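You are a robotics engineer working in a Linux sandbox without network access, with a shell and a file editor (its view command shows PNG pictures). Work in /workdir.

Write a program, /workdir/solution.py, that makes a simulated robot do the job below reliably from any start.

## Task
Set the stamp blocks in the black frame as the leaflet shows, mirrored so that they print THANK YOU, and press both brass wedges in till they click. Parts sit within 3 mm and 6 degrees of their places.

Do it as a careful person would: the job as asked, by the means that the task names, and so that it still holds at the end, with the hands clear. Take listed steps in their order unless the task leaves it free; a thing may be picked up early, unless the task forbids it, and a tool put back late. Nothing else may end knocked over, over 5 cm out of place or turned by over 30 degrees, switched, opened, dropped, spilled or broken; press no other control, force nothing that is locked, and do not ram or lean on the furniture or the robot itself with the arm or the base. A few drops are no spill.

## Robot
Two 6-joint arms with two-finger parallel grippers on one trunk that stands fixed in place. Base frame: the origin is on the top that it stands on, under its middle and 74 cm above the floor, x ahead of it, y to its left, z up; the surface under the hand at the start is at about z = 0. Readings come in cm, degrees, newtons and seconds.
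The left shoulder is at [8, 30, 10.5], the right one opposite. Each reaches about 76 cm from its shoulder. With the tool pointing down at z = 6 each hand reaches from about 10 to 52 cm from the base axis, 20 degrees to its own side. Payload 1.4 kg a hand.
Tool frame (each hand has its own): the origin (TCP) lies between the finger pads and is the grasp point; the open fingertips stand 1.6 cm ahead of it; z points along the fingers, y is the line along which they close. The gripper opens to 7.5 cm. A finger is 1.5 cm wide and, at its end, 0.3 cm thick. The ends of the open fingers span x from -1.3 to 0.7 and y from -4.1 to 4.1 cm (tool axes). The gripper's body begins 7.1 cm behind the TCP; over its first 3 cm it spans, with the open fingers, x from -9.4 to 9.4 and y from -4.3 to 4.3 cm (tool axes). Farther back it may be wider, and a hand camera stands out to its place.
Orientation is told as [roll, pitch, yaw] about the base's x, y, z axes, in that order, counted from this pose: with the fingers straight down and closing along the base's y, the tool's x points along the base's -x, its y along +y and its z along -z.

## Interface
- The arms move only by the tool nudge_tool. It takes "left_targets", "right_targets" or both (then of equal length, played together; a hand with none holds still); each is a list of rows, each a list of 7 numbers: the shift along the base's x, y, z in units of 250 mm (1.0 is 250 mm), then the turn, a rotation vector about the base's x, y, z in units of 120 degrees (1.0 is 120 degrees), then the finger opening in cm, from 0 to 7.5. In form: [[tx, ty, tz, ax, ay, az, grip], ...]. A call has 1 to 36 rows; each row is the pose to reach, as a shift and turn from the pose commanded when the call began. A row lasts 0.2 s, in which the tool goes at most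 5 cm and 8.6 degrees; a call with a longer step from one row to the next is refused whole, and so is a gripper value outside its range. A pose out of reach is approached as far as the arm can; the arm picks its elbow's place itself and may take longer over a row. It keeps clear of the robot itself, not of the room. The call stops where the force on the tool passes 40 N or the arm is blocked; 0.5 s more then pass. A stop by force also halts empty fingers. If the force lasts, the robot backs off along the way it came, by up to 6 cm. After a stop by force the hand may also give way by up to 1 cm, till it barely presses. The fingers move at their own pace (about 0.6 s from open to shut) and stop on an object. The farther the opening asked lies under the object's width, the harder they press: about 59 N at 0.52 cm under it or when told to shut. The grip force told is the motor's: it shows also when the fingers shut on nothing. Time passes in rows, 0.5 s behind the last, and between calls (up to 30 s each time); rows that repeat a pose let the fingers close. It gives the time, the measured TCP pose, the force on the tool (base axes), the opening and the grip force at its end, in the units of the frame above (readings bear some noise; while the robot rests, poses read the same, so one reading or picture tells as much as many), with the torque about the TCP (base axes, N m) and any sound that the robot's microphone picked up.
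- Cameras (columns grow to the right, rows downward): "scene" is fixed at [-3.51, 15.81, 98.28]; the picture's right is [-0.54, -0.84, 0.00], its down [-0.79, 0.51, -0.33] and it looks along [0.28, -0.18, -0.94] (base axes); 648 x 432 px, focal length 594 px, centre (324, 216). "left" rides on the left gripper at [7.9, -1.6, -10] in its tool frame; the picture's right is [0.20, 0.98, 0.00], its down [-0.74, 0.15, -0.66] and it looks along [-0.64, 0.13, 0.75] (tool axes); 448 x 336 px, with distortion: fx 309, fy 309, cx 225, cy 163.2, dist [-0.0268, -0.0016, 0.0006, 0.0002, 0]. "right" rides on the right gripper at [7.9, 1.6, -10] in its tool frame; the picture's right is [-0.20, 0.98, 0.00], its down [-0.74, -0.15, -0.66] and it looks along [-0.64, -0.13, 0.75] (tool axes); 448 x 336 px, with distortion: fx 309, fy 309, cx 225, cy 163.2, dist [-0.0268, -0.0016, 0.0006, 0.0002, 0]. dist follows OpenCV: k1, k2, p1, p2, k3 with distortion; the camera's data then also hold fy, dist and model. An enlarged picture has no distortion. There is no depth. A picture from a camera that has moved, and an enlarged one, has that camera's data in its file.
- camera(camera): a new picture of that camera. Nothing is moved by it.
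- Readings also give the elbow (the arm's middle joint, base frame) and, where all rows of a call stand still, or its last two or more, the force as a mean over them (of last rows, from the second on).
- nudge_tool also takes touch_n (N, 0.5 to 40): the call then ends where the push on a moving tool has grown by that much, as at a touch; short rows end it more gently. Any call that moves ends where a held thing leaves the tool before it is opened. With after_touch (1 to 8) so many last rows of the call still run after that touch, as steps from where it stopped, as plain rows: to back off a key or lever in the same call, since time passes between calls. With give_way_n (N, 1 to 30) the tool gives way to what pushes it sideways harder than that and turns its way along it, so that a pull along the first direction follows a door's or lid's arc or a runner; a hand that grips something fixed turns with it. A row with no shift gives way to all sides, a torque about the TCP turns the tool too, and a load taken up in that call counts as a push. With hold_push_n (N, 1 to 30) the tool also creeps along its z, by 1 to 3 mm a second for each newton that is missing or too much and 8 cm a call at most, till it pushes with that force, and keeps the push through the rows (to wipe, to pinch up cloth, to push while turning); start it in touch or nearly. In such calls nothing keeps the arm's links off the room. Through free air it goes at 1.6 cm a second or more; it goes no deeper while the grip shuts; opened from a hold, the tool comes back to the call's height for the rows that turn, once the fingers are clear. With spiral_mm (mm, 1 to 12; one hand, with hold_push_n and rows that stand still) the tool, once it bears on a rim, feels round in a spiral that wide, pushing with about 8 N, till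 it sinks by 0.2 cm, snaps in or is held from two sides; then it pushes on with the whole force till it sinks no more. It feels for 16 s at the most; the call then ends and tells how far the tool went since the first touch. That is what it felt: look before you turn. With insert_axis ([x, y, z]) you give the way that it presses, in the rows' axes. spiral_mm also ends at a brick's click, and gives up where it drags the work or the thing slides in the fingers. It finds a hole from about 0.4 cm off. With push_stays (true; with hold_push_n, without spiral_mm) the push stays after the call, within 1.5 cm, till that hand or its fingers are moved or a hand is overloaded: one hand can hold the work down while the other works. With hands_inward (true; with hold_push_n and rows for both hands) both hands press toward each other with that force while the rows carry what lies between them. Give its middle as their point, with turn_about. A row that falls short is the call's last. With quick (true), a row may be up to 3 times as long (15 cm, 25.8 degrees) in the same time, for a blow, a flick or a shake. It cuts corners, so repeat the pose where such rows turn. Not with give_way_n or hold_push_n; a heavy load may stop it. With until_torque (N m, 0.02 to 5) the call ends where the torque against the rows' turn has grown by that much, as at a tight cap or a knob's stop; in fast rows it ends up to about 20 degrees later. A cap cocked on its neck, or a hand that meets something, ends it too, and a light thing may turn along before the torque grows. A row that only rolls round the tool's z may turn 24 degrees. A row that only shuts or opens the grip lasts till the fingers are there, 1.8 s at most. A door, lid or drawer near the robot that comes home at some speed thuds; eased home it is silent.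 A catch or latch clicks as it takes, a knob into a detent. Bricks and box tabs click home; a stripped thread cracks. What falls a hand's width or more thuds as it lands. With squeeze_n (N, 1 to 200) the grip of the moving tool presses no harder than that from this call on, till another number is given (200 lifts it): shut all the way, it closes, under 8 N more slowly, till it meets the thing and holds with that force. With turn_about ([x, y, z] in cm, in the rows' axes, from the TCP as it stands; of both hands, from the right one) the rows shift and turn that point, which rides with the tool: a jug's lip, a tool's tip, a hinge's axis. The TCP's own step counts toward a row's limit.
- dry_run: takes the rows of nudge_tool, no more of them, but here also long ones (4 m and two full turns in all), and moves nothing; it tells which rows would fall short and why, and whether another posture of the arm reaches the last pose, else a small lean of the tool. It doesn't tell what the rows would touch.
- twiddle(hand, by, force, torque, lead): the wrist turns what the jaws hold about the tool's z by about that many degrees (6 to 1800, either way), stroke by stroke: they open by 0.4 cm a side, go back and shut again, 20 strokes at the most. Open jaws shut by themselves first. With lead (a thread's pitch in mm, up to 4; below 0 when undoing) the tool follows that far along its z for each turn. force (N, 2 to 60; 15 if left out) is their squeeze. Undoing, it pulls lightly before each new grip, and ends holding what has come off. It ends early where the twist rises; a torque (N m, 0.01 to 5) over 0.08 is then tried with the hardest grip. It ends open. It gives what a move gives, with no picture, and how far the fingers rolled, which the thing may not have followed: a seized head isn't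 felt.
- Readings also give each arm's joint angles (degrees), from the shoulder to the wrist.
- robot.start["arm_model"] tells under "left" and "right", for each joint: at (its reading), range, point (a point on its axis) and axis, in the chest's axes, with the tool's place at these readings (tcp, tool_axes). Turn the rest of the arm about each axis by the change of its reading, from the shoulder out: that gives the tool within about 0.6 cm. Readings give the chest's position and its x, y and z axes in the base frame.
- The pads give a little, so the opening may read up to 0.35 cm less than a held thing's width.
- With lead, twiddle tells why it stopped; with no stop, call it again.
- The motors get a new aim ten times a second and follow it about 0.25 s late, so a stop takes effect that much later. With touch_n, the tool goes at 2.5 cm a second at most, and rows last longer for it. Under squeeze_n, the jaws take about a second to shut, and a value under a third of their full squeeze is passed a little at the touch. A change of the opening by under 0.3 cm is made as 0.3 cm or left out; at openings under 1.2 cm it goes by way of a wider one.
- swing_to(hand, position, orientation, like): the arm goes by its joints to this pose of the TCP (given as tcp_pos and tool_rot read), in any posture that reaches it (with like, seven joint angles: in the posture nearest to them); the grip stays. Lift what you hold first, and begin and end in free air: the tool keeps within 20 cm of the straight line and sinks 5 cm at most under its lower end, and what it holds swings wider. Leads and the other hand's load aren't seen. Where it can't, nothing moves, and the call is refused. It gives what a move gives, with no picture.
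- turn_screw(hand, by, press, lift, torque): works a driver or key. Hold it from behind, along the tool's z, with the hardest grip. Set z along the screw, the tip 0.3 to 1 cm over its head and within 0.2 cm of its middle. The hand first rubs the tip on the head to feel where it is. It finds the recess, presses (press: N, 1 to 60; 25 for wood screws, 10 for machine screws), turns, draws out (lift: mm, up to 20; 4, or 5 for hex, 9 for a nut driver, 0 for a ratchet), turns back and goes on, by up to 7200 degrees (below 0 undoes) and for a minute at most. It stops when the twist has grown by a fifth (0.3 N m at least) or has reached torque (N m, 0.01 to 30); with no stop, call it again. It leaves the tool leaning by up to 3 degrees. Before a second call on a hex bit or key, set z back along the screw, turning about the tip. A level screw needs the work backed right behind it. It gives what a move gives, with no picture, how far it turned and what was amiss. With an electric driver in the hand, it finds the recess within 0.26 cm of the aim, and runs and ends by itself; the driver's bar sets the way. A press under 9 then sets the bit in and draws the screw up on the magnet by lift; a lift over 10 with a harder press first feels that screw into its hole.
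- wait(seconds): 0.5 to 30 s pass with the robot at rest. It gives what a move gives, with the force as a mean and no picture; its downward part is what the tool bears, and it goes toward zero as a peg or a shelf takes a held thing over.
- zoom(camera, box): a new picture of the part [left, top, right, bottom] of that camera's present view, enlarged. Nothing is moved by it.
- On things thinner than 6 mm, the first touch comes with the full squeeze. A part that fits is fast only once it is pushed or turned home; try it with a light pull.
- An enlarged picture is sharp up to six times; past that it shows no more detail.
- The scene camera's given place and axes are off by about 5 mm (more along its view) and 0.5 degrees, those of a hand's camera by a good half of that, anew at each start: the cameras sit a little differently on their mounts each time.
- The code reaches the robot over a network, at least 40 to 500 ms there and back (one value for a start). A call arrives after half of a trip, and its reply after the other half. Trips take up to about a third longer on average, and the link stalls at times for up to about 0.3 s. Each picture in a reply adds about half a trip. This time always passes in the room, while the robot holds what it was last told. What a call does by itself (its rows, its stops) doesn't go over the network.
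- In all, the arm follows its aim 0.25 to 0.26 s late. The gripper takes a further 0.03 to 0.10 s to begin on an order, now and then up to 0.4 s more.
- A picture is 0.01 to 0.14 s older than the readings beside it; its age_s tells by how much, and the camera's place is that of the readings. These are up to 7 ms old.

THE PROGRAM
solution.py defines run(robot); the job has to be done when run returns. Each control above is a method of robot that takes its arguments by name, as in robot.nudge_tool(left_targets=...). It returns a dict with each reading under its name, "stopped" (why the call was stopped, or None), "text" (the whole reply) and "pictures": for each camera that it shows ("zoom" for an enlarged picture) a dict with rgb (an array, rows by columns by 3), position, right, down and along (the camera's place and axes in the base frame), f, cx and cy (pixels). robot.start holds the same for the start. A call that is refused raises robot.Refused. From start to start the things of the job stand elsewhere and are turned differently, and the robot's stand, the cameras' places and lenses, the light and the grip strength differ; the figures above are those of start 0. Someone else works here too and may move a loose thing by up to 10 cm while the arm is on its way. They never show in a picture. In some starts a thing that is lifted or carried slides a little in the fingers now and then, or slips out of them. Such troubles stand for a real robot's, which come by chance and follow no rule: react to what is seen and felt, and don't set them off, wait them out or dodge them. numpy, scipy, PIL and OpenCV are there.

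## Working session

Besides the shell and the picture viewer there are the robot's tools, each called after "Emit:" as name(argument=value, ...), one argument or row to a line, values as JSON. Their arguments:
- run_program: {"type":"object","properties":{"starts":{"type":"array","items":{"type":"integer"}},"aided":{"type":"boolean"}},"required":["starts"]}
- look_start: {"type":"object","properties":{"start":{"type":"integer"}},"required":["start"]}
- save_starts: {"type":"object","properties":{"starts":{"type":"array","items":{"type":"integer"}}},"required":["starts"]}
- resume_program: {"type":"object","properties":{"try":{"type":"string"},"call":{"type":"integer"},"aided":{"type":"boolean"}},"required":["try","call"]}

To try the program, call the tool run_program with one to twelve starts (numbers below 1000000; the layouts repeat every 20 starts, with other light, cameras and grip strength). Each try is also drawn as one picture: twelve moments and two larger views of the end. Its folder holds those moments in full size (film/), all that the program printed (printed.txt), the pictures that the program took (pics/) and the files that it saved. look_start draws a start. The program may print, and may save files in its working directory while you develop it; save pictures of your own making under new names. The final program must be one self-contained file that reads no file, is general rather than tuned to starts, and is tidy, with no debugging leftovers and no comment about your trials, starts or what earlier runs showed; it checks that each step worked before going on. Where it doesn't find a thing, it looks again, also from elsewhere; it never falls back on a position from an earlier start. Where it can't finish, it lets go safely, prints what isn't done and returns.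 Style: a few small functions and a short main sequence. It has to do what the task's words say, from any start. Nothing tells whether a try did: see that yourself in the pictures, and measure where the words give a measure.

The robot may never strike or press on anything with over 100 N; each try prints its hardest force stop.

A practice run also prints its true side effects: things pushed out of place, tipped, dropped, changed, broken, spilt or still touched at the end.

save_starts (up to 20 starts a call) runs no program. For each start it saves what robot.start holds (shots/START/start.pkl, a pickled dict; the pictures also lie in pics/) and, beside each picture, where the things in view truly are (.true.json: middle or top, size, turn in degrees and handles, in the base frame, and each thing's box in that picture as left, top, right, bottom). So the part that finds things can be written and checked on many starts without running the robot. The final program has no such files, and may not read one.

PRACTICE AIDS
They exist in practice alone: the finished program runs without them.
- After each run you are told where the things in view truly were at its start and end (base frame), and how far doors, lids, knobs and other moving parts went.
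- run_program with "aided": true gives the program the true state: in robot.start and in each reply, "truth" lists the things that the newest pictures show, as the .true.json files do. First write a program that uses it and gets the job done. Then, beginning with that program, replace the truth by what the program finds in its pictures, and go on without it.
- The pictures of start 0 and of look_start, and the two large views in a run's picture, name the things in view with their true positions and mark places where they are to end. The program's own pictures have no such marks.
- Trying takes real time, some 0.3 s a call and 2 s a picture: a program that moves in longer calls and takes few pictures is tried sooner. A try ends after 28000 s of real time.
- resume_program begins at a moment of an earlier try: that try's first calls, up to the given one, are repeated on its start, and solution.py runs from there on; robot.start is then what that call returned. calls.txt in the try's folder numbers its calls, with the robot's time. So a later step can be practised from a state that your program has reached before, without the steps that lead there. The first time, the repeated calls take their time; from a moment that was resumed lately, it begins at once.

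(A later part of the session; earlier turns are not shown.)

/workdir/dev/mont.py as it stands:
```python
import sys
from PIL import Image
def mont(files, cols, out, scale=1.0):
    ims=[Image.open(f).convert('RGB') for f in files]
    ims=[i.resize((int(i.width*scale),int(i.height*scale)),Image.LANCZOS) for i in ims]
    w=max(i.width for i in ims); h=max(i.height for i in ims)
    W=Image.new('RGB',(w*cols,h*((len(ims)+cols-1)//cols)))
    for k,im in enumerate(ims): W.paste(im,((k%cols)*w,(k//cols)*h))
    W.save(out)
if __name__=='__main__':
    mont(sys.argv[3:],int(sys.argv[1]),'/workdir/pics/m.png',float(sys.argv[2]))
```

View /workdir/pics/m.png

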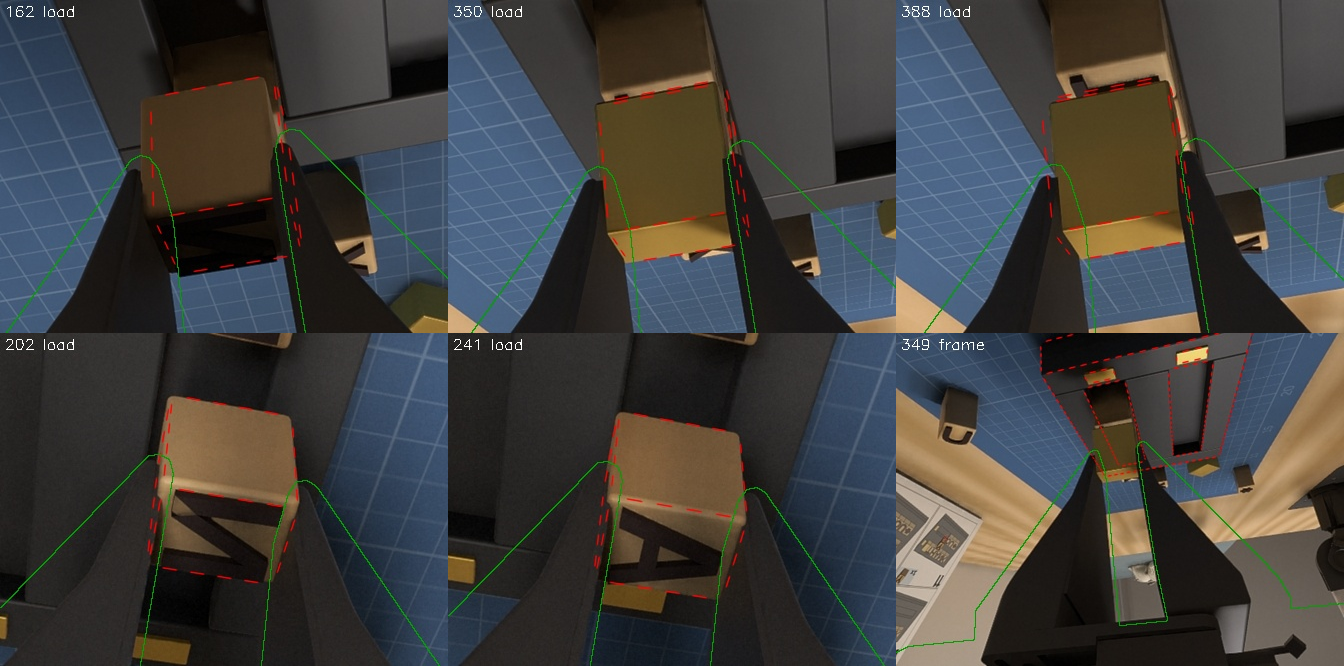

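```bash
cd /workdir; cat dev/src/d_parts.py
```

```text
# ---------------------------------------------------------------- shapes and their edges

class Shape:
    """Short pieces of a thing's rounded edges, from rows of (start, end, one face's normal, the other's)."""

    def __init__(self, half, radius, edges):
        self.half, self.radius = np.array(half), radius
        self.corners = lattice(*[(-1, 1)] * 3) * self.half
        pieces = []
        for start, end, first, second in edges:
            length = norm(end - start) - .3
            count = max(0, int(np.ceil(length / .55)))
            tangent, inward = unit(end - start), -(first + second) / (1 + first @ second)
            pieces += [(start + tangent * (.15 + length * (k + .5) / count) + radius * inward,
                        tangent * length / count / 2, first, second) for k in range(count)]
        self.middles, self.halves, self.first, self.second = np.swapaxes(pieces, 0, 1)

    def edges(self, frames, eye):
        """Middles, half lengths and weights of the pieces as this eye sees them; hidden ones weigh nothing."""
        toward = unit(carried(inv(frames), eye[None]) - self.middles)
        facing = np.stack([(toward * self.first).sum(-1), (toward * self.second).sum(-1)])
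        ridge, rim = unit(self.first + self.second), unit(np.cross(self.halves, toward))
        outward = np.where(facing.min(0)[..., None] > 0, ridge, rim * np.sign((rim * ridge).sum(-1, keepdims=True)))
        weights = np.where(facing.min(0) > 0, (facing.min(0) * 3).clip(0, .6), facing.max(0) > 0)
        return (carried(frames, self.middles + self.radius * outward), self.halves @ np.swapaxes(frames[..., :3, :3], -1, -2),
                weights * norm(np.cross(self.halves, toward), axis=-1))


def loop(points, normal):
    """The edges round a face whose corners are given counterclockwise."""
    return [(start, end, normal, unit(np.cross(end - start, normal))) for start, end in zip(points, np.roll(points, -1, 0))]


def rectangle(x, y, z, half_x, half_y):
    return np.array([(x + half_x * a, y + half_y * b, z) for a, b in ((1, 1), (-1, 1), (-1, -1), (1, -1))])


def prism(side, half_y):
    """The edges of a solid with this outline in x and z."""
    outline = np.array([(x, 0, z) for x, z in side])
    front, back = loop(outline - half_y * Y, -Y), loop(outline[::-1] + half_y * Y, Y)
    ribs = [(edge[0], edge[0] + 2 * half_y * Y, edge[3], before[3]) for edge, before in zip(front, front[-1:] + front)]
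    return front + back + ribs


CHANNEL, CHANNEL_Y = np.array([4.75, 1.065]), (2.15, -2.15)
BLOCK = Shape((.8, 1, 1.2), .09, prism([(.8, -1.2), (.8, 1.2), (-.8, 1.2), (-.8, -1.2)], 1))
WEDGE = Shape((.65, .99, 1.15), .05,
              prism([(.5, -1.15), (.65, -.99), (.65, 1.15), (-.65, 1.15), (-.65, -.48), (-.32, -1.15)], .99))
FRAME = Shape((6.27, 4.77, 1), .05, prism([(6.27, -1), (6.27, 1), (-6.27, 1), (-6.27, -1)], 4.77)
              + [edge for y in CHANNEL_Y for outline in (rectangle(0, y, 1, *CHANNEL)[::-1], rectangle(5.5, y, 1.13, .35, .7))
                 for edge in loop(outline, Z)])
FLIPS = np.array([turn(X, 0), turn(Z, 180), turn(X, 180), turn(Y, 180)])
RIM = 80
RESTS = np.array([turn(X, 0), turn(Y, 90), turn(X, 90)])


def edge_steps(view, points, halves, reach):
    """How sharply the picture changes across edge pieces, from 0 to 1, at offsets up to reach."""
    pixels = view.pixels(points)
    along = view.pixels(points + halves) - pixels
    normals = unit(along) @ [[0, 1], [-1, 0]]
    scale = view.focal / norm(points - view.eye, axis=1).mean()
    offsets = np.arange(-int(reach * scale + 10), int(reach * scale + 11))
    spots = pixels[:, None, None] + normals[:, None, None] * offsets[:, None, None] + along[:, None, None] * np.linspace(-1, 1, 13)[:, None]
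    slopes = ndimage.gaussian_filter1d(sample(view.tones, spots).mean(2), 1.3, axis=1, order=1)
    steps = norm(slopes - ndimage.median_filter(slopes, (1, 17, 1), mode='mirror'), axis=-1)
    steps *= (1 - sample(view.on_mat, spots[:, :, 6])) * sample(view.free, spots).min(2)
    return normals, offsets / scale, steps / (steps + 3 * np.median(steps) + .004)


def fit(view, shape, start, spread, reach=.25, hiders=()):
    """The pose near start, within its covariance, that lays the shape's edges on the picture's.

    Also gives how far the picture bears it out (above zero if at all), and its share that is in view.
    """
    found, firmness = start, inv(spread)
    for window in np.geomspace(reach, .035, 6):
        points, halves, weights = shape.edges(found, view.eye)
        shown = (weights > 0) & view.shows(points + halves) & view.shows(points - halves) & ~hidden(points, view.eye, hiders)
        share = weights[shown].sum() / weights.sum()
        if shown.sum() < 6:
            return start, -1, share
        points, halves, weights = points[shown], halves[shown], weights[shown]
        normals, offsets, steps = edge_steps(view, points, halves, 2 * window)
        peaks = (steps[:, 1:-1] >= steps[:, :-2]) & (steps[:, 1:-1] > steps[:, 2:])
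        merits = peaks * steps[:, 1:-1] * np.exp(-(offsets[1:-1] / (window + .02)) ** 2 / 2)
        rows, best = np.arange(len(points)), merits.argmax(1)
        before, peak, after = (steps[rows, best + k] for k in range(3))
        errors = offsets[best + 1] + (offsets[1] - offsets[0]) * (after - before) / 2 / np.maximum(2 * peak - before - after, 1e-6)
        pulls = unit(np.cross(halves, points - view.eye))
        pulls *= np.sign(((view.pixels(points + .01 * pulls) - view.pixels(points)) * normals).sum(1))[:, None]
        slopes = np.c_[pulls, np.radians(np.cross(points - found[:3, 3], pulls))]
        trust, step = weights * merits.max(1) ** 2 / .015 ** 2, np.zeros(6)
        for _ in range(3):
            robust = trust / (1 + ((errors - slopes @ step) / (window / 2)) ** 2)
            step = np.linalg.solve(slopes.T * robust @ slopes + firmness, slopes.T @ (robust * errors) - firmness @ between(start, found))
        found = stepped(found, step)
    return found, weights @ (merits.max(1) - .5), share


def hidden(points, eye, boxes):
    """Which points lie behind one of the boxes, or nearly so."""
    out = np.zeros(len(points), bool)
    for frame, half in boxes:
        start, ends = carried(inv(frame), eye[None]), carried(inv(frame), points)
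        cuts = (np.array([-1, 1])[:, None, None] * half - start) / (ends - start + 1e-9)
        out |= cuts.min(0).max(1) < cuts.max(0).min(1).clip(None, .995)
    return out


def edge_maps(view, scale):
    """For twelve directions, how well each pixel of the picture, shrunk by scale, fits an edge."""
    shrunk = [cv2.resize(image, None, fx=scale, fy=scale, interpolation=cv2.INTER_AREA)
              for image in (view.tones, view.on_mat, view.free * np.float32(1))]
    sharp = cv2.GaussianBlur(shrunk[0], (0, 0), .6) - .7 * cv2.GaussianBlur(shrunk[0], (0, 0), 3)
    gx, gy = (cv2.Sobel(sharp, cv2.CV_32F, *order) / 8 for order in ((1, 0), (0, 1)))
    xx, xy, yy = ((a * b).sum(-1) for a, b in ((gx, gx), (gx, gy), (gy, gy)))
    size, angle = np.sqrt(xx + yy), np.arctan2(2 * xy, xx - yy) / 2
    free = cv2.erode(shrunk[2], np.ones((3, 3))) > .9
    size = size / (size + 2 * np.median(size) + .006) * (1 - shrunk[1]) * free
    maps = np.array([(size * (np.cos(angle - way) ** 12 - .1) - .15) * free
                     for way in np.radians(np.arange(0, 180, 15, dtype=np.float32))])
    maps = ndimage.gaussian_filter(ndimage.maximum_filter(maps, (1, 2, 2)), (0, .6, .6))
    return np.pad(maps, ((0, 0), (RIM, RIM), (RIM, RIM)))


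def guesses(view, maps, scale, shape, turns, place, reach):
    """The three best poses, by the picture's edges, within reach of a place and turned as one of turns."""
    span = int(reach * scale * view.focal / norm(place - view.eye))
    frames = pose(place) @ turns
    points, halves, weights = shape.edges(frames, view.eye)
    pixels = view.pixels(points)
    along = view.pixels(points + halves) - pixels
    ways = np.round(np.degrees(np.arctan2(along[..., 0], -along[..., 1])) / 15).astype(int) % 12
    corners = np.clip(np.round(pixels * scale).astype(int) + RIM - span, 0, np.array(maps.shape[:0:-1]) - 2 * span - 1)
    windows = np.lib.stride_tricks.sliding_window_view(maps, (2 * span + 1,) * 2, (1, 2))
    scores = np.array([np.tensordot(w[w > 0], windows[way[w > 0], at[w > 0, 1], at[w > 0, 0]], 1)
                       for w, way, at in zip(weights, ways, corners)])
    merits, out = scores.max((1, 2)), []
    for _ in range(3):
        best = merits.argmax()
        shift = (np.unravel_index(scores[best].argmax(), scores.shape[1:])[::-1] - np.array(span)) / scale
        out.append((merits[best], pose(view.ground(view.pixels(place) + shift, place[2]), turns[best, :3, :3])))
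        merits[np.abs(np.einsum('ij,nik->njk', turns[best, :3, :3], turns[:, :3, :3])).diagonal(0, 1, 2).min(1) > .95] = -99
    return out


# ---------------------------------------------------------------- the parts

ROWS = (('K', 'N', 'A', 'H', 'T', 'wedge'), ('flower', 'U', 'O', 'Y', 'heart', 'wedge'))
STROKES = {  # as they print, in tenths of a millimetre
    'K': [(-52, 77, -52, -77), (45, 77, -40, -10), (48, -77, -12, 5)],
    'N': [(-52, -77, -52, 77, -46, 77, 46, -77, 52, -77, 52, 77)],
    'A': [(-53, -77, 0, 77, 53, -77), (-30, -25, 30, -25)],
    'H': [(-50, 77, -50, -77), (50, 77, 50, -77), (-50, 3, 50, 3)],
    'T': [(-66, 66, 66, 66), (0, 66, 0, -77)],
    'U': [(-50, 77, -50, -25, -35, -55, 0, -65, 35, -55, 50, -25, 50, 77)],
    'O': [(0, 65, 30, 56, 49, 28, 53, 0, 49, -28, 30, -56, 0, -65, -30, -56, -49, -28, -53, 0, -49, 28, -30, 56, 0, 65)],
    'Y': [(-52, 77, 0, -8, 52, 77), (0, -8, 0, -77)],
    'flower': [(50, 0, 22, 13, 25, 46, 0, 26, -25, 46, -22, 13, -50, 0, -22, -13, -25, -46, 0, -26, 25, -46, 22, -13, 50, 0)],
    'heart': [(0, -42, -50, 25, -32, 47, 0, 25, 32, 47, 50, 25, 0, -42), (-28, 28, 0, -8, 28, 28)]}
NAMES = list(STROKES)
LABELLED = np.array([len(name) == 1 for name in NAMES])


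def draw_signs():
    sheets = np.zeros((len(NAMES), 201, 201), np.float32)
    for sheet, strokes in zip(sheets, STROKES.values()):
        cv2.polylines(sheet, [np.int32(stroke).reshape(-1, 2) + 100 for stroke in strokes], False, 1, 28)
    sheets[:, np.abs(np.arange(201) - 100) > 77] = sheets[:, :, np.abs(np.arange(201) - 100) > 66] = 0
    return ndimage.gaussian_filter(sheets, (0, 4, 4))


SIGNS = draw_signs()


def sign_match(view, face, raised, hiders):
    """How much better each sign explains a face (x and y as the sign prints) than bare wood does.

    It is either the raised sign on a block's top or the small flat one on its side.
    """
    scale, relief, contrast, play = (1, .2, .85, .05) if raised else (.4, 0, .6, .3)
    spots = lattice(np.linspace(-.7, .7, 29), np.linspace(-.9, .9, 37)) * (1 if raised else 1.2)
    points = carried(face, np.c_[spots * scale, 0 * spots[:, 0]])
    toward = unit(carried(inv(face), view.eye[None])[0])
    shown = view.shows(points) & ~hidden(points + .1 * face[:3, 2], view.eye, hiders)
    if toward[2] < .18 or shown.mean() < .4:
        return np.zeros(len(NAMES))
    shifts = lattice((-.06, 0, .06), np.arange(-play, .13, .06), [0]) @ face[:3, :3].T
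    grey = sample(view.grey, view.pixels(points[shown] + shifts[:, None]))
    dark = ((np.percentile(grey, 80, axis=1, keepdims=True) - grey) / contrast).clip(0, 1.1)
    pixels = ((spots[shown] + np.linspace(0, relief, 5)[:, None, None] * toward[:2] / toward[2]) * 100 + 100).clip(0, 200).astype(int)
    expected = SIGNS[:, pixels[..., 1], pixels[..., 0]].max(1)
    expected -= expected.mean(1, keepdims=True)
    gains = (2 * dark @ expected.T / shown.sum() - expected.var(1)).max(0)
    return gains * 10 * shown.mean() * min(1, 3 * (toward[2] - .15))


class Part:
    """A block or a wedge, with the evidence for each way of flipping it (rows) and for each name."""

    def __init__(self, shape, frame):
        self.shape, self.pose, self.seated = shape, frame, False
        self.evidence = np.zeros((4, len(NAMES) if shape is BLOCK else 1))
        self.seen_from = np.zeros((0, 3))

    @property
    def place(self):
        return self.pose[:3, 3]

    @property
    def name(self):
        """Its name, or None while that is in doubt."""
        if self.shape is WEDGE:
            return 'wedge'
        names = self.evidence.max(0)
        return NAMES[names.argmax()] if np.diff(np.sort(names)[-2:])[0] > .35 else None

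    @property
    def twins(self):
        """The flips that make no difference."""
        return FLIPS[:2 if self.name == 'flower' else 1]

    @property
    def sure(self):
        """Whether its name and the way it faces are beyond doubt."""
        ways = self.evidence.max(1)
        return self.name is not None and ways[0] - ways[len(self.twins):].max() > (.3 if self.shape is BLOCK else .5)

    def novelty(self, eyes):
        """How much a look from each of these points might add, from 0 to 1."""
        toward = unit(carried(inv(self.pose), eyes))
        telling = np.abs(toward[:, 1]).clip(0, .5) + np.abs(toward[:, 2]).clip(0, .5)
        return telling * norm(toward[:, None] - self.seen_from, axis=2).min(1, initial=1)

    def seen_at(self, view, found, hiders):
        """Takes a new pose, which may be flipped, and adds what the picture tells of signs or bevels."""
        turns = norm(between(self.pose, found @ FLIPS)[:, 3:], axis=1)
        found = found @ FLIPS[turns.argmin()]
        self.evidence *= .9 if turns.min() < 35 else 0
        self.evidence += [self.match(view, frame, hiders) for frame in found @ FLIPS]
        best = self.evidence.max(1).argmax()
        self.pose, self.evidence = found @ FLIPS[best], self.evidence[np.arange(4) ^ best]
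        self.seen_from = np.r_[self.seen_from, unit(carried(inv(found), view.eye[None]))] @ FLIPS[best, :3, :3]

    def match(self, view, frame, hiders):
        if self.shape is WEDGE:
            return [fit(view, WEDGE, frame, np.diag([.1, .1, .1, 1, 1, 1]) ** 2, .1, hiders)[1]]
        return (sign_match(view, frame @ pose(1.2 * Z, np.diag([-1, 1, 1])), True, hiders)
                + sign_match(view, frame @ pose([0, -1, .585]) @ turn(X, 90), False, hiders) * LABELLED)


def resting_turns(room, place):
    """The ways a part may rest there: on each face, and near the mat's rim also leaning on that."""
    level = (turn(Z, np.arange(0, 180, 10))[:, None] @ RESTS).reshape(-1, 4, 4)
    local, leans = carried(inv(room.mat), place[None])[0, :2], [pose()]
    for axis in np.flatnonzero((np.abs(np.abs(local) - MAT[:2] - .6) < 2) & (np.abs(local) < MAT[:2] + 2.6).all()):
        leans += list(turn(np.cross(Z, room.mat[:3, axis]) * np.sign(local[axis]), [13, 26]))
    return (np.array(leans)[:, None] @ level).reshape(-1, 4, 4)


def settled(view, room, shape, found, hiders):
    """Fits a part again, now resting on what lies under it."""
    axes = found[:3, :3]
    up = axes[:, np.abs(axes[2]).argmax()] * np.sign(axes[2, np.abs(axes[2]).argmax()])
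    level = up[2] > np.cos(np.radians(6))
    if level:
        found = stepped(found, np.r_[0, 0, 0, np.degrees(np.cross(up, Z))])
    corners = carried(found, shape.corners)
    heights = room.height(corners if not level else found[:3, 3] + lattice(*[(-.4, 0, .4)] * 2, [0]))
    drop = corners[:, 2].min() - heights[np.abs(heights - corners[:, 2].min()).argmin()]
    found = pose(view.ground(view.pixels(found[:3, 3]), found[2, 3] - drop), found[:3, :3])
    return fit(view, shape, found, np.diag([1, 1, .03] + [.3 if level else 4] * 2 + [10]) ** 2, .12, hiders)


def materials(view, frame, shape):
    """The shares of brass, of glare and of anything warm inside a shape's outline."""
    points = carried(frame, lattice(*[np.linspace(-.75, .75, 5)] * 3) * shape.half)
    red, green, blue = sample(view.shade, view.pixels(points[view.shows(points)])).T
    return np.sum([2 * green - red - blue > .3, green > 5.55, (red - blue > .29) | (green > 5.55)], 1) / max(len(red), 1)


def merit(view, shape, found, support, hiders):
    """How likely a fitted part is, by its edges, its colour, its sign and its leaning."""
    brass, glare, warm = materials(view, found, shape)
    signs = [Part(BLOCK, found).match(view, frame, hiders).max() for frame in found @ FLIPS] if shape is BLOCK else []
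    leaning = np.abs(found[2, :3]).max() < np.cos(np.radians(6))
    colour = 1.2 * min(1, brass + .5 * glare) - .25 if shape is WEDGE else -brass
    return support + .45 * max(signs + [0]) + colour - .4 * leaning - 4 * max(0, .4 - warm)


def find_part(view, room, place, hiders, known=None):
    """The likeliest part near a place, as (merit, share in view, shape, pose); a known one's pose is favoured."""
    scale = min(1, 18 * norm(place - view.eye) / view.focal)
    maps, turns, results = edge_maps(view, scale), resting_turns(room, place), []
    starts = [] if known is None else [(known.shape, known.pose)]
    for shape in (BLOCK, WEDGE):
        for _, guess in guesses(view, maps, scale, shape, turns, place, 1.3):
            brass, glare, _ = materials(view, guess, shape)
            if brass < .6 if shape is BLOCK else brass + glare > .1:
                starts += [(shape, start) for start in guess @ FLIPS[:4 if shape is WEDGE else 1]]
    for shape, start in starts:
        found = fit(view, shape, start, np.diag([1, 1, 1, 8, 8, 8]) ** 2, .25, hiders)[0]
        found, support, share = settled(view, room, shape, found, hiders)
        favour = .4 * (known is not None and start is known.pose and apart(start, found) < .6)
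        results.append((merit(view, shape, found, support, hiders) + favour, share, shape, found))
    return max(results, key=lambda result: result[0], default=(0, 0, BLOCK, pose(place)))


def spots(view, room):
    """Places in a wide picture where a part seems to lie that isn't known yet."""
    maps, (_, warm, plain) = edge_maps(view, 1), view.colours()
    near_warm = cv2.dilate(warm.astype(np.uint8), np.ones((5, 5)))
    lines = ndimage.gaussian_filter((maps[:, RIM:-RIM, RIM:-RIM] - .1).clip(0) * near_warm, (0, 10, 10), truncate=2.5)
    corners = lines.sum(0) - np.abs(np.tensordot(np.exp(2j * np.pi * np.arange(12) / 12), lines, 1))
    peaks = np.argwhere((corners == ndimage.maximum_filter(corners, 21)) & (corners > .2))[:, ::-1]
    for place in view.ground(peaks, 1.4):
        around = view.pixels(carried(pose(place) @ turn(Z, np.arange(0, 360, 15)), 2.8 * X[None]))
        if (norm(place - view.eye) > 40 or not room.on_table(place) or sample(np.float32(plain), around).sum() > .65 * sample(view.free, around).sum()
                or hidden(place[None], view.eye, [(part.pose, part.shape.half + .5) for part in room.parts])):
            continue
        turns = resting_turns(room, place)
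        score, guess = max((guesses(view, maps, 1, shape, turns, place, 1.3)[0] for shape in (BLOCK, WEDGE)), key=lambda entry: entry[0])
        if score > 1.2 and materials(view, guess, BLOCK)[2] > .3:
            yield guess[:3, 3]
```

```bash
cd /workdir; for s in 1 3 4 5 6 7 8 9 10 11 12; do echo "== $s"; grep -E "TROUBLE|STOPPED|out of reach" runs/015_start$s/dbg.txt | grep -v "into the channel" | awk '{c=$1; $1="";$2=""; if($0!=p) printf "%s:%s |", c, substr($0,1,90); p=$0} END{print ""}' | cut -c1-700; done
```

```text
== 1
305:  TROUBLE in take the fingers did not close on the part |393:  TROUBLE in reach something holds the hand up |438:  TROUBLE in keep_trying the wedge could not be set |
== 3
280:  TROUBLE in reach something holds the hand up |398:  TROUBLE in keep_trying the wedge could not be set |
== 4
641:  TROUBLE in take the part is not where it was |669:  TROUBLE in reach something holds the hand up |805:  TROUBLE in keep_trying the wedge could not be set |
== 5
283:  TROUBLE in take the part is not where it was |387:  STOPPED stopped in row 4 (right hand): the held thing left the tool; the commanded pose  |387:  TROUBLE in nudge the part has slipped out of the fingers |391:  TROUBLE in take the part is not where it was |438:  TROUBLE in keep_trying the wedge could not be set |
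== 6
183:  TROUBLE in insert the part has slid in the fingers |321:  TROUBLE in reach something holds the hand up |322:  TEXT right hand out of reach, approached as far as the arm can: row 4 (row 4: the arm wo |322:  TROUBLE in nudge the hand was stopped |433:  TROUBLE in reach something holds the hand up |443:  TROUBLE in keep_trying the wedge could not be set |
== 7
79:  TROUBLE in take the part is not where it was |223:  TEXT right hand out of reach, approached as far as the arm can: row 19 (row 19: the arm  |223:  TROUBLE in nudge the hand was stopped |224:  TEXT right hand out of reach, approached as far as the arm can: row 1 (row 1: the arm wo |224:  TROUBLE in nudge the hand was stopped |225:  TEXT right hand out of reach, approached as far as the arm can: row 1 (row 1: the arm wo |225:  TROUBLE in nudge the hand was stopped |248:  TROUBLE in take the part is not where it was |325:  TROUBLE in keep_trying the wedge could not be set |
== 8
260:  TROUBLE in take the part is not where it was |266:  TROUBLE in choose_grip there is no room for the fingers |266:  TROUBLE in keep_trying the wedge could not be set |
== 9
316:  TROUBLE in reach something holds the hand up |395:  TROUBLE in keep_trying the wedge could not be set |
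== 10
443:  TROUBLE in reach something holds the hand up |445:  STOPPED stopped in row 3 (right hand): the force on the tool passed its limit at 40 N (t |445:  TROUBLE in nudge the hand was stopped |452:  TROUBLE in reach something holds the hand up |529:  TROUBLE in keep_trying the wedge could not be set |
== 11
307:  TROUBLE in reach something holds the hand up |419:  TROUBLE in keep_trying the wedge could not be set |423:  TROUBLE in reach something holds the hand up |
== 12
307:  TROUBLE in put_down the part cannot be set down there |307:  TROUBLE in choose_place the part cannot be set down |307:  TROUBLE in keep_trying the N could not be set |310:  TROUBLE in put_down the part cannot be set down there |
```

```bash
cd /workdir; f(){ awk -v a=$2 -v b=$3 '$1>=a && $1<=b' runs/015_start$1/dbg.txt | grep -v "  at \[" | sed 's/see_load \[[^]]*\]/see_load/' | tr -s ' ' | cut -c1-170; }; echo "--5"; f 5 362 412; echo "--7"; f 7 216 275; echo "--8"; f 8 250 266
```

```text
--5
 365 614 TROUBLE in insert the part did not go into the channel
 365 614 place (array([ 26.75, -18.5 , 1.75]), array([0., 0., 1.]), 'lean 31')
 365 614 put_down
 369 618 see_load change [-0.07 0.01 0.06 -0.03 -0.71 0.21] err [-0.04 -0.05 0.04] yaw -90/-90.0 tilt 1/2
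 373 624 reach 3 [-0. 0.02 -0.08 0.33 0.22 -0.14]
 376 626 measure known m 2.68 sh 1.00 wedge [ 26.68 -18.37 1.75] up[-0. 0. 1.] ev[6.13 3.61 2.12 3.64] err [-0.07 0.03 -0.05] yaw -91/-90.0 tilt 0/0
 376 626 examine wedge [ 26.68 -18.37 1.75] up[-0. 0. 1.] ev[6.13 3.61 2.12 3.64]
 376 626 take wedge [ 26.68 -18.37 1.75] up[-0. 0. 1.] ev[6.13 3.61 2.12 3.64]
 376 626 grip right lean -38 pad [0.33 0. 0.83] axis 1 [ -8. -1. 143. 44. 39. -80.]
 380 638 measure known m 1.29 sh 1.00 wedge [ 26.78 -18.48 1.75] up[-0. -0. 1.] ev[6.09 3.75 1.89 3.44] err [ 0.03 -0.08 -0.05] yaw -90/-90.0 tilt 0/0
 380 638 grip right lean -38 pad [0.33 0. 0.83] axis 1 [ -8. 0. 142. 45. 39. -78.]
 384 644 reach 2 [-0.03 -0.02 -0.05 -0.2 -0.13 -0.09]
 386 647 taken right opening 1.89
 386 647 place slot
 386 647 insert right lean -38
 387 648 STOPPED stopped in row 4 (right hand): the held thing left the tool; the commanded pose is now the measured one
 387 648 TROUBLE in nudge the part has slipped out of the fingers
 387 648 examine wedge [22.68 13.49 1.25] up[1. 0. 0.] ev[2.96 1.84 1.96 1.27]
 387 648 take wedge [22.68 13.49 1.25] up[1. 0. 0.] ev[2.96 1.84 1.96 1.27]
 387 648 grip left lean -37 pad [ 0.33 -0. 0.37] axis 1 [ -4. -11. 154. 34. -39. 93.]
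 391 662 measure known m -0.74 sh 1.00 [22.68 13.49 1.25] err [-0.14 0.02 0.1 ] yaw 87/-169.0 tilt 90/90
 391 662 TROUBLE in take the part is not where it was
 391 662 survey
 394 664 measure new m 2.42 sh 1.00 wedge? [22.64 13.51 1.25] up[ 1. -0. -0.] ev[1.48 1.47 1.45 1.25] err [-0.01 0.01 -0.05] yaw 21/-169.0 tilt 90/90
 394 664 examine wedge? [22.64 13.51 1.25] up[ 1. -0. -0.] ev[1.48 1.47 1.45 1.25]
 398 674 measure known m 3.12 sh 1.00 wedge [22.69 13.42 1.25] up[ 1. 0. -0.] ev[3.14 2.34 2.31 2.25] err [ 0.04 -0.08 -0.05] yaw 123/-169.0 tilt 90/90
 398 674 take wedge [22.69 13.42 1.25] up[ 1. 0. -0.] ev[3.14 2.34 2.31 2.25]
 398 674 grip left lean 45 pad [ 0.33 -0. 0.42] axis 1 [-20. -21. 150. 32. -43. -64.]
 401 682 measure new m -1.00 sh 0.00 [15.53 9.5 1.4 ] err [-0.51 -1.8 -0.6 ] yaw 100/103.0 tilt 0/0
 402 682 measure known m 2.60 sh 1.00 wedge [22.73 13.42 1.25] up[ 1. 0. -0.] ev[4.14 2.81 2.51 2.66] err [ 0.08 -0.08 -0.05] yaw 101/-169.0 tilt 90/90
 402 682 grip left lean 45 pad [0.33 0. 0.42] axis 1 [-21. -23. 152. 30. -42. -60.]
 405 689 reach 1 [ 0. 0.04 -0.01 -0.18 -0.17 -0.14]
 407 692 taken left opening 1.85
 407 692 place (array([22.75, 13.5 , 1.75]), array([0., 0., 1.]), 'lean -45')
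 407 692 put_down
 411 703 see_load change [-0.03 0.01 -0.02 -0.02 -0.73 0.06] err [ 0.04 -0.03 -0.06] yaw 60/60.0 tilt 1/0
--7
 217 394 reach 4 [ 0.13 -0.03 -0.06 -0.29 -0.21 0.08]
 220 397 measure known m 2.68 sh 1.00 wedge [24.12 15.56 1.25] up[ 1. -0. -0.] ev[6.36 3.69 3.77 3.82] err [-0.03 0.06 -0.05] yaw 163/143.0 tilt 90/90
 220 397 examine wedge [24.12 15.56 1.25] up[ 1. -0. -0.] ev[6.36 3.69 3.77 3.82]
 220 397 take wedge [24.12 15.56 1.25] up[ 1. -0. -0.] ev[6.36 3.69 3.77 3.82]
 220 397 grip right lean -38 pad [ 0.33 -0. 0.79] axis 1 [ 87. 45. 77. 54. -35. 97.]
 223 413 TEXT right hand out of reach, approached as far as the arm can: row 19 (row 19: the arm would meet the robot's body; short by 0.4 cm and 1.0 degrees)
 223 413 TROUBLE in nudge the hand was stopped
 223 413 examine wedge [24.12 15.56 1.25] up[ 1. -0. -0.] ev[6.36 3.69 3.77 3.82]
 223 413 take wedge [24.12 15.56 1.25] up[ 1. -0. -0.] ev[6.36 3.69 3.77 3.82]
 223 413 grip right lean -38 pad [ 0.33 -0. 0.79] axis 1 [ 87. 45. 77. 54. -35. 97.]
 224 415 TEXT right hand out of reach, approached as far as the arm can: row 1 (row 1: the arm would meet the robot's body; short by 1.2 cm and 2.0 degrees)
 224 415 TROUBLE in nudge the hand was stopped
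 224 415 examine wedge [24.12 15.56 1.25] up[ 1. -0. -0.] ev[6.36 3.69 3.77 3.82]
 224 415 take wedge [24.12 15.56 1.25] up[ 1. -0. -0.] ev[6.36 3.69 3.77 3.82]
 224 415 grip right lean -38 pad [ 0.33 -0. 0.79] axis 1 [ 87. 45. 77. 54. -35. 97.]
 225 418 TEXT right hand out of reach, approached as far as the arm can: row 1 (row 1: the arm would meet the robot's body; short by 1.1 cm and 2.0 degrees)
 225 418 TROUBLE in nudge the hand was stopped
 225 418 examine wedge [24.12 15.56 1.25] up[ 1. -0. -0.] ev[6.36 3.69 3.77 3.82]
 225 418 take wedge [24.12 15.56 1.25] up[ 1. -0. -0.] ev[6.36 3.69 3.77 3.82]
 225 418 grip left lean 0 pad [ 0.33 -0. 0. ] axis 2 [-49. 1. 126. 51. -0. -36.]
 230 435 measure known m 2.97 sh 1.00 wedge [24.17 15.55 1.25] up[ 1. -0. 0.] ev[7.37 4.66 4.78 4.8 ] err [ 0.02 0.05 -0.05] yaw 46/143.0 tilt 90/90
 230 435 grip left lean 0 pad [ 0.33 -0. -0. ] axis 2 [-49. 1. 126. 51. -0. -36.]
 234 443 reach 2 [ 0.03 0.01 0.06 -0.05 -0.08 -0.23]
 236 446 taken left opening 2.21
 236 446 place (array([ 24.25, -10.5 , 1.25]), array([1., 0., 0.]), 'lean -0')
 236 446 put_down
 239 454 see_load change [ 0.1 0.06 -0.02 -0.06 0.47 0.16] err [-0.03 0.02 0.06] yaw 8/-7.0 tilt 90/90
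 241 458 reach 1 [-0.02 -0.04 -0.04 -0.12 -0.14 -0.3 ]
 244 462 measure known m 2.68 sh 1.00 wedge [ 24.24 -10.34 1.25] up[ 1. -0. -0.] ev[8.04 5.21 5.54 5.56] err [-0.01 0.16 -0.05] yaw -128/160.0 tilt 90/90
 244 462 examine wedge [ 24.24 -10.34 1.25] up[ 1. -0. -0.] ev[8.04 5.21 5.54 5.56]
 244 462 take wedge [ 24.24 -10.34 1.25] up[ 1. -0. -0.] ev[8.04 5.21 5.54 5.56]
 244 462 grip right lean -38 pad [0.33 0. 0.79] axis 1 [ 14. 13. 131. 49. 38. -66.]
 248 474 measure known m -0.13 sh 1.00 [ 24.24 -10.34 1.25] err [ 0.08 -0.07 0.41] yaw 29/160.0 tilt 94/90
 248 474 TROUBLE in take the part is not where it was
 248 474 examine wedge [45.38 21.89 1.25] up[ 1. -0. -0.] ev[2.84 1.97 1.31 1.78]
 248 474 take wedge [45.38 21.89 1.25] up[ 1. -0. -0.] ev[2.84 1.97 1.31 1.78]
 248 474 grip left lean 0 pad [ 0.33 -0. 0. ] axis 2 [-19. 30. 89. 60. 0. -72.]
 252 487 measure known m 3.06 sh 1.00 wedge [45.35 21.93 1.25] up[ 1. -0. -0.] ev[4.28 3.04 2.5 2.82] err [ 0.1 0.03 -0.05] yaw 166/-1.0 tilt 90/90
 252 487 grip left lean 0 pad [0.33 0. 0. ] axis 2 [-19. 30. 89. 59. 0. -71.]
 255 495 reach 1 [ 0.06 -0. 0.02 -0.28 -0.29 -0.23]
 257 498 taken left opening 2.19
 257 498 place (array([40.25, 9.5 , 1.25]), array([1., 0., 0.]), 'lean -0')
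 257 498 put_down
 260 507 see_load change [-0.02 0.04 0.01 0.04 -0.14 -0.07] err [ 0.07 0.07 -0.07] yaw 31/13.0 tilt 90/90
 265 514 reach 2 [-0.01 0.03 0.04 0.2 0.01 -0.1 ]
 268 517 measure known m 3.09 sh 1.00 wedge [40.19 9.58 1.25] up[ 1. -0. -0.] ev[5.59 3.98 3.66 3.87] err [ 0.04 0.08 -0.05] yaw -74/98.0 tilt 90/90
 268 517 examine wedge [40.19 9.58 1.25] up[ 1. -0. -0.] ev[5.59 3.98 3.66 3.87]
 268 517 take wedge [40.19 9.58 1.25] up[ 1. -0. -0.] ev[5.59 3.98 3.66 3.87]
 268 517 grip right lean -38 pad [0.33 0. 0.79] axis 1 [ 32. 55. 61. 62. 40. -89.]
 272 529 measure known m -0.79 sh 1.00 [40.19 9.58 1.25] err [-0.04 0.01 -0.05] yaw -23/98.0 tilt 90/90
 272 529 TROUBLE in take the part is not where it was
 272 529 survey
--8
 250 481 reach 4 [-0.05 0.02 -0.09 0.1 0.07 -0.03]
 253 484 measure known m 2.50 sh 1.00 wedge [33.83 9.22 1.25] up[ 1. -0. -0.] ev[4.94 3.67 4.24 1.89] err [ 0.08 0.07 -0.05] yaw -81/98.0 tilt 90/90
 253 484 examine wedge [33.83 9.22 1.25] up[ 1. -0. -0.] ev[4.94 3.67 4.24 1.89]
 253 484 take wedge [33.83 9.22 1.25] up[ 1. -0. -0.] ev[4.94 3.67 4.24 1.89]
 253 484 grip right lean -15 pad [0.33 0. 0.16] axis 1 [ 43. 45. 68. 64. 16. -101.]
 257 496 measure known m 2.45 sh 1.00 wedge [33.83 9.14 1.25] up[ 1. 0. -0.] ev[5.63 4.59 4.83 2.91] err [ 0.08 -0.01 -0.05] yaw -25/98.0 tilt 90/90
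 257 496 grip right lean -38 pad [0.33 0. 0.79] axis 1 [ 35. 45. 79. 53. 38. -95.]
 260 502 measure known m -0.23 sh 1.00 [33.83 9.14 1.25] err [ 0.18 -0.17 0.47] yaw 29/98.0 tilt 94/90
 260 502 TROUBLE in take the part is not where it was
 260 502 examine wedge [13.85 10.87 1.12] up[ 0.9 -0.3 0.2] ev[1.58 0.69 0.59 0.31]
 260 502 take wedge [13.85 10.87 1.12] up[ 0.9 -0.3 0.2] ev[1.58 0.69 0.59 0.31]
 260 502 grip right lean -35 pad [0.33 0. 0.83] axis 1 [ 62. 14. 127. 13. 25. -112.]
 263 508 measure known m 2.11 sh 1.00 wedge [13.8 10.69 1.09] up[ 1. -0.2 0.2] ev[2.57 1.64 1.05 0.98] err [-0.05 -0.06 0.09] yaw 174/180.0 tilt 78/79
 263 508 grip right lean -28 pad [0.33 0. 0.79] axis 1 [ 64. 13. 123. 21. 18. -114.]
 266 513 measure known m 1.73 sh 1.00 wedge [13.73 10.73 0.65] up[ 1. 0. -0.] ev[2.77 2.19 1.35 1.78] err [-0.12 -0.02 -0.35] yaw -152/180.0 tilt 90/79
 266 513 TROUBLE in choose_grip there is no room for the fingers
 266 513 examine wedge [13.73 10.73 0.65] up[ 1. 0. -0.] ev[2.77 2.19 1.35 1.78]
 266 513 take wedge [13.73 10.73 0.65] up[ 1. 0. -0.] ev[2.77 2.19 1.35 1.78]
 266 513 TROUBLE in choose_grip there is no room for the fingers
 266 513 examine wedge [13.73 10.73 0.65] up[ 1. 0. -0.] ev[2.77 2.19 1.35 1.78]
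 266 513 take wedge [13.73 10.73 0.65] up[ 1. 0. -0.] ev[2.77 2.19 1.35 1.78]
 266 513 TROUBLE in choose_grip there is no room for the fingers
 266 513 examine wedge [13.73 10.73 0.65] up[ 1. 0. -0.] ev[2.77 2.19 1.35 1.78]
 266 513 take wedge [13.73 10.73 0.65] up[ 1. 0. -0.] ev[2.77 2.19 1.35 1.78]
 266 513 TROUBLE in choose_grip there is no room for the fingers
 266 513 examine wedge [13.73 10.73 0.65] up[ 1. 0. -0.] ev[2.77 2.19 1.35 1.78]
 266 513 take wedge [13.73 10.73 0.65] up[ 1. 0. -0.] ev[2.77 2.19 1.35 1.78]
 266 513 TROUBLE in choose_grip there is no room for the fingers
 266 513 examine wedge [13.73 10.73 0.65] up[ 1. 0. -0.] ev[2.77 2.19 1.35 1.78]
 266 513 take wedge [13.73 10.73 0.65] up[ 1. 0. -0.] ev[2.77 2.19 1.35 1.78]
 266 513 TROUBLE in choose_grip there is no room for the fingers
 266 513 examine wedge [13.73 10.73 0.65] up[ 1. 0. -0.] ev[2.77 2.19 1.35 1.78]
 266 513 take wedge [13.73 10.73 0.65] up[ 1. 0. -0.] ev[2.77 2.19 1.35 1.78]
 266 513 TROUBLE in choose_grip there is no room for the fingers
 266 513 examine wedge [13.73 10.73 0.65] up[ 1. 0. -0.] ev[2.77 2.19 1.35 1.78]
 266 513 take wedge [13.73 10.73 0.65] up[ 1. 0. -0.] ev[2.77 2.19 1.35 1.78]
 266 513 TROUBLE in choose_grip there is no room for the fingers
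 266 513 examine wedge [13.73 10.73 0.65] up[ 1. 0. -0.] ev[2.77 2.19 1.35 1.78]
 266 513 take wedge [13.73 10.73 0.65] up[ 1. 0. -0.] ev[2.77 2.19 1.35 1.78]
 266 513 TROUBLE in choose_grip there is no room for the fingers
 266 513 examine wedge [13.73 10.73 0.65] up[ 1. 0. -0.] ev[2.77 2.19 1.35 1.78]
 266 513 take wedge [13.73 10.73 0.65] up[ 1. 0. -0.] ev[2.77 2.19 1.35 1.78]
 266 513 TROUBLE in choose_grip there is no room for the fingers
 266 513 TROUBLE in keep_trying the wedge could not be set
 266 513 clear_away
```

```bash
cd /workdir; python3 dev/mont.py 4 .75 runs/015_start5/d0391_m.jpg runs/015_start5/d0380_m.jpg runs/015_start5/d0402_m.jpg runs/015_start7/d0248_m.jpg runs/015_start7/d0272_m.jpg runs/015_start8/d0257_m.jpg runs/015_start8/d0260_m.jpg runs/015_start8/d0263_m.jpg runs/015_start8/d0266_m.jpg runs/015_start7/d0244_m.jpg runs/015_start7/d0220_m.jpg runs/015_start7/d0252_m.jpg; cat dev/src/c_view.py | sed -n 1,60p
```

```text
# ---------------------------------------------------------------- pictures

MAT = np.array([24, 12, .6])
GRID = np.array([22, 10])


class View:
    """A picture, with its camera's pose and lens, and what in it is hidden by the fingers."""

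    def __init__(self, picture):
        self.rgb = picture['rgb']
        self.focal, self.centre = picture['f'], np.array([picture['cx'], picture['cy']])
        axes = np.stack([picture[name] for name in ('right', 'down', 'along')], 1)
        self.pose = pose(picture['position'], Rotation.from_matrix(axes).as_matrix())
        self.size = np.array(self.rgb.shape[1::-1])
        self.free = np.ones(self.rgb.shape[:2], np.uint8)
        self.shade = np.log(self.rgb.astype(np.float32) + 10)
        self.tones = self.shade @ np.float32([[.4, .7, .7], [.4, 0, -.7], [.2, -.7, 0]])
        self.grey = cv2.GaussianBlur(self.tones[..., 0], (0, 0), 1)
        self.warmth = cv2.GaussianBlur(self.shade[..., 0] - self.shade[..., 2], (0, 0), 1.2)
        self.on_mat = cv2.erode((self.warmth < -.22).astype(np.float32), np.ones((5, 5)))

    @property
    def eye(self):
        return self.pose[:3, 3]

    def pixels(self, points):
        local = (points - self.eye) @ self.pose[:3, :3]
        return local[..., :2] / np.maximum(local[..., 2:], .1) * self.focal + self.centre

    def rays(self, pixels):
        return np.concatenate([(pixels - self.centre) / self.focal, np.ones(pixels.shape[:-1] + (1,))], -1)

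    def ground(self, pixels, height):
        rays = self.rays(pixels) @ self.pose[:3, :3].T
        return self.eye + rays * (height - self.eye[2]) / np.minimum(rays[..., 2:], -1e-3)

    def shows(self, points):
        return sample(self.free, self.pixels(points)) > 0

    def colours(self):
        """Masks of the mat's blue, of wood and brass, and of what has no colour."""
        mat, warm = self.warmth < -.22, self.warmth > .29
        return [mask & (self.free > 0) for mask in (mat, warm, ~mat & ~warm)]


def sample(image, pixels):
    """The image's values at these pixels; zero outside."""
    flat = np.clip(pixels, -9, 9999).reshape(-1, 2).astype(np.float32)
    padded = np.concatenate([flat, np.zeros((-len(flat) % 512 + 512, 2), np.float32)]).reshape(-1, 512, 2)
    values = cv2.remap(image, padded, None, cv2.INTER_LINEAR)
    return values.reshape((-1,) + image.shape[2:])[:len(flat)].reshape(pixels.shape[:-1] + image.shape[2:])


def find_pattern(votes, pattern, middle, reach, turns):
    """The level pose near middle at which a pattern of (x, y, half x, half y, weight) gathers most votes."""
    step, best = .25, (-np.inf, None)
    xs, ys = (np.arange(-side, side + .01, step) for side in reach)
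    for angle in turns:
        frame = middle @ turn(Z, angle)
```

View /workdir/pics/m.png

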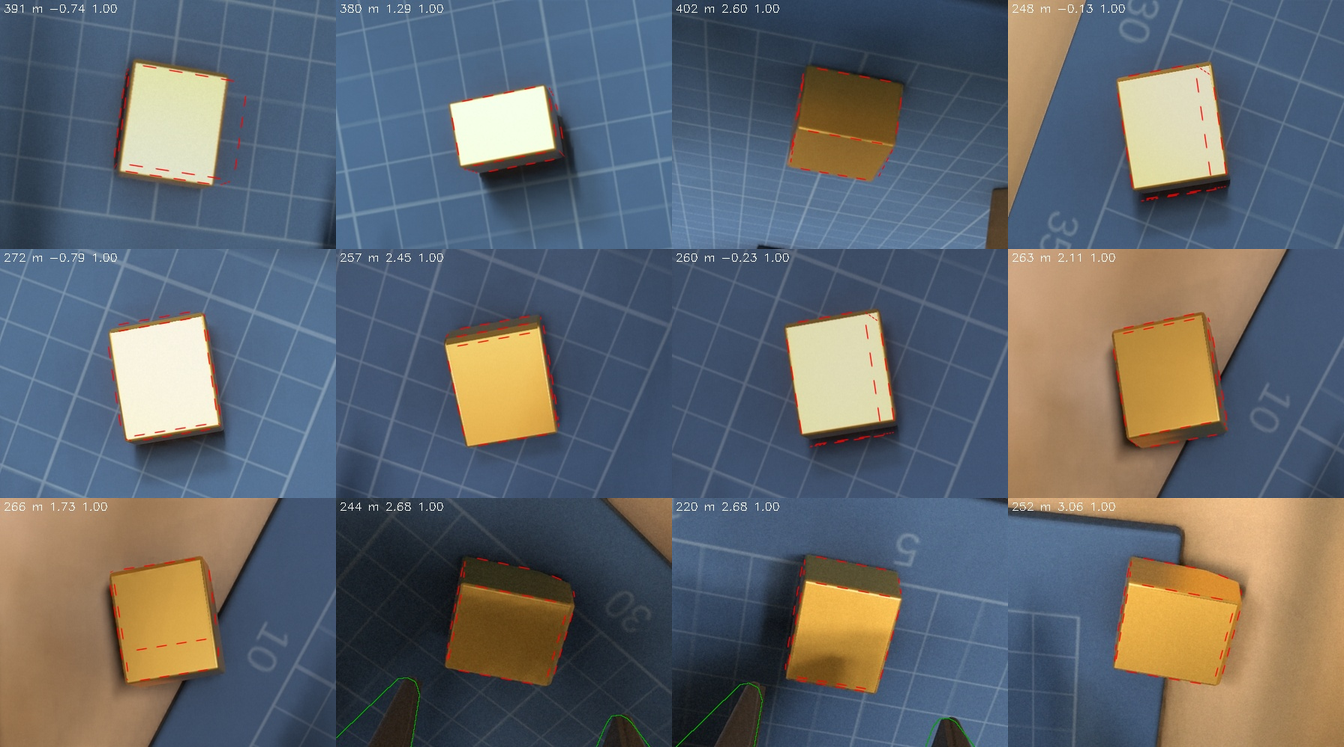

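```bash
cd /workdir; f(){ awk -v a=$2 -v b=$3 '$1>=a && $1<=b' runs/015_start$1/dbg.txt | sed 's/see_load \[[^]]*\]/see_load/' | tr -s ' ' | cut -c1-170; }; echo "--12"; grep -E "====|grip|place|TROUBLE|see_load|taken" runs/015_start12/dbg.txt | sed 's/see_load \[[^]]*\]/see_load/' | tr -s ' ' | cut -c1-130 | tail -32;  echo "--6"; grep -E "check " runs/015_start6/dbg.txt | tr -s ' ' | cut -c1-200; f 6 262 300 | grep -E "insert|at |tip|see_load"
```

```text
--12
 190 322 taken right opening 1.89
 190 322 place slot
 193 326 see_load change [-0.03 0.09 0.1 -0.12 5.76 0.11] err [-0.01 0.15 -0.11] yaw -90/-90.0 tilt 6/0
 200 342 ==== advance N cpu 29
 270 482 grip left lean 15 pad [ 0. 0. -0.] axis 0 [-27. 39. 76. 51. 4. 21.]
 273 491 grip left lean 15 pad [0. 0. 0.] axis 0 [-27. 38. 76. 50. 4. 21.]
 278 501 taken left opening 1.5
 278 501 place (array([22.75, 8.5 , 1.6 ]), array([0., 1., 0.]), 'lean 15')
 282 512 see_load change [-0.03 0.09 -0.16 -0.09 1.39 0.11] err [-0.03 -0.03 0.05] yaw -60/-60.0 tilt 91/89
 294 534 grip left lean -38 pad [-0. 0.48 0.37] axis 0 [-81. 18. 121. 55. 33. -64.]
 298 548 grip left lean -38 pad [-0. 0.48 0.37] axis 0 [-81. 17. 122. 55. 33. -64.]
 303 558 taken left opening 1.5
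 303 558 place (array([22.75, 16.5 , 1.8 ]), array([0., 0., 1.]), 'lean 53')
 307 566 see_load change [-0.15 0. -0.09 0.03 8.87 -0.05] err [-0.13 0.01 -0.07] yaw -0/0.0 tilt 9/0
 307 566 TROUBLE in put_down the part cannot be set down there
 307 566 TROUBLE in choose_place the part cannot be set down
 307 566 TROUBLE in choose_place the part cannot be set down
 307 566 TROUBLE in choose_place the part cannot be set down
 307 566 TROUBLE in choose_place the part cannot be set down
 307 566 TROUBLE in choose_place the part cannot be set down
 307 566 TROUBLE in choose_place the part cannot be set down
 307 566 TROUBLE in choose_place the part cannot be set down
 307 566 TROUBLE in choose_place the part cannot be set down
 307 566 TROUBLE in choose_place the part cannot be set down
 307 566 TROUBLE in choose_place the part cannot be set down
 307 566 TROUBLE in keep_trying the N could not be set
 310 573 see_load change [ 0.01 0. -0.01 0.03 -0.08 -0.05] err [-0.18 -0.08 -0.13] yaw 0/0.0 tilt 0/9
 310 573 TROUBLE in put_down the part cannot be set down there
 313 575 see_load change [-0.03 0.16 0.04 -0.31 1. -0.14] err [ 0.06 -0.14 -0.02] yaw 0/0.0 tilt 2/8
 313 575 TROUBLE in put_down the part cannot be set down there
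 316 577 see_load change [ 0.01 0.02 -0.01 -0.07 -0.69 0. ] err [ 0.12 -0.02 -0.05] yaw 0/0.0 tilt 1/10
 316 577 TROUBLE in put_down the part cannot be set down there
--6
 88 176 check sup 0.85 sh 0.60 miss 0.36 [ 0.05 -0.02 -0.03 -0.58 -3.53 -0.25] K [23.36 2.66 2.8 ] up[0. 0. 1.] ev[5.54 0.55 0. 0. ] TRUE err [0.05 0.01 0. ] yaw -90/-92.0 tilt 0/0
 129 262 check sup 0.42 sh 0.55 miss 0.10 [ 0.03 -0.05 0.01 -0.53 -0.06 -0.62] N [23.39 1.11 2.8 ] up[0. 0. 1.] ev[10.29 7.82 0. 0. ] TRUE err [-0.04 -0.04 0. ] yaw -90/-90.0 tilt 0/0
 152 308 check sup 0.74 sh 0.54 miss 0.23 [ 0.05 0.01 0.03 -0.48 -2.05 -0.76] A [23.41 -0.51 2.8 ] up[0. 0. 1.] ev[5.84 3.17 0. 0. ] TRUE err [-0.03 0.04 0. ] yaw -90/-90.0 tilt 0/0
 253 508 check sup 0.29 sh 0.63 miss 0.31 [-0.07 0.03 0.05 0.28 2.91 -0.27] H [23.4 -2.25 2.8 ] up[0. 0. 1.] ev[10.52 8.7 0. 0. ] TRUE err [-0.06 0.3 0. ] yaw -90/-89.0 tilt 0/0
 305 624 check sup 0.63 sh 0.56 miss 0.13 [ 0.05 -0.06 -0.03 -0.1 0.98 0.32] T [23.42 -3.79 2.8 ] up[0. 0. 1.] ev[8.16 1.3 0. 0. ] TRUE err [0.05 0.05 0. ] yaw -90/-90.0 tilt 0/0
 263 534 insert left lean -0
 266 538 see_load change [-0.25 0.07 -0.06 -0.12 2.58 0.06] err [-0.1 -0.03 0.03] yaw -91/-90.0 tilt 2/1
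 267 542 at [ 0.42 0.24 2.83 7.03 0.39 -0.1 ] F [0.9 0.3 0.4] 8 
 268 544 at [ 0.55 0.18 1.64 6.9 -0.46 0.32] F [1.3 0.4 0.2] 3 
 269 545 at [ 0.46 0.19 1.41 7.04 0.08 -0.33] F [-1. -0.4 -0.5] 2 
 270 551 at [ 0.52 0.12 1. 0.7 -0.4 -0.06] F [1.9 0.2 2.8] 26 
 270 551 TROUBLE in insert the part did not go into the channel
 274 558 see_load change [ 0.05 0.03 -0.05 -0.09 -3.3 -0.05] err [0.02 0.03 0.07] yaw -150/-150.0 tilt 4/3
 295 601 insert right lean 30
 298 605 see_load change [ 0.02 0.15 0.06 -0.04 -0.18 0.19] err [ 0.03 0.09 -0.02] yaw -90/-90.0 tilt 0/1
 299 609 at [0.47 0.15 3.05 6.9 0.11 0.05] F [-0.7 2. 0. ] 7 
 300 611 at [ 0.5 0.13 1.45 7.12 -0.25 0.06] F [ 0.1 -0.1 0.5] 4 
```

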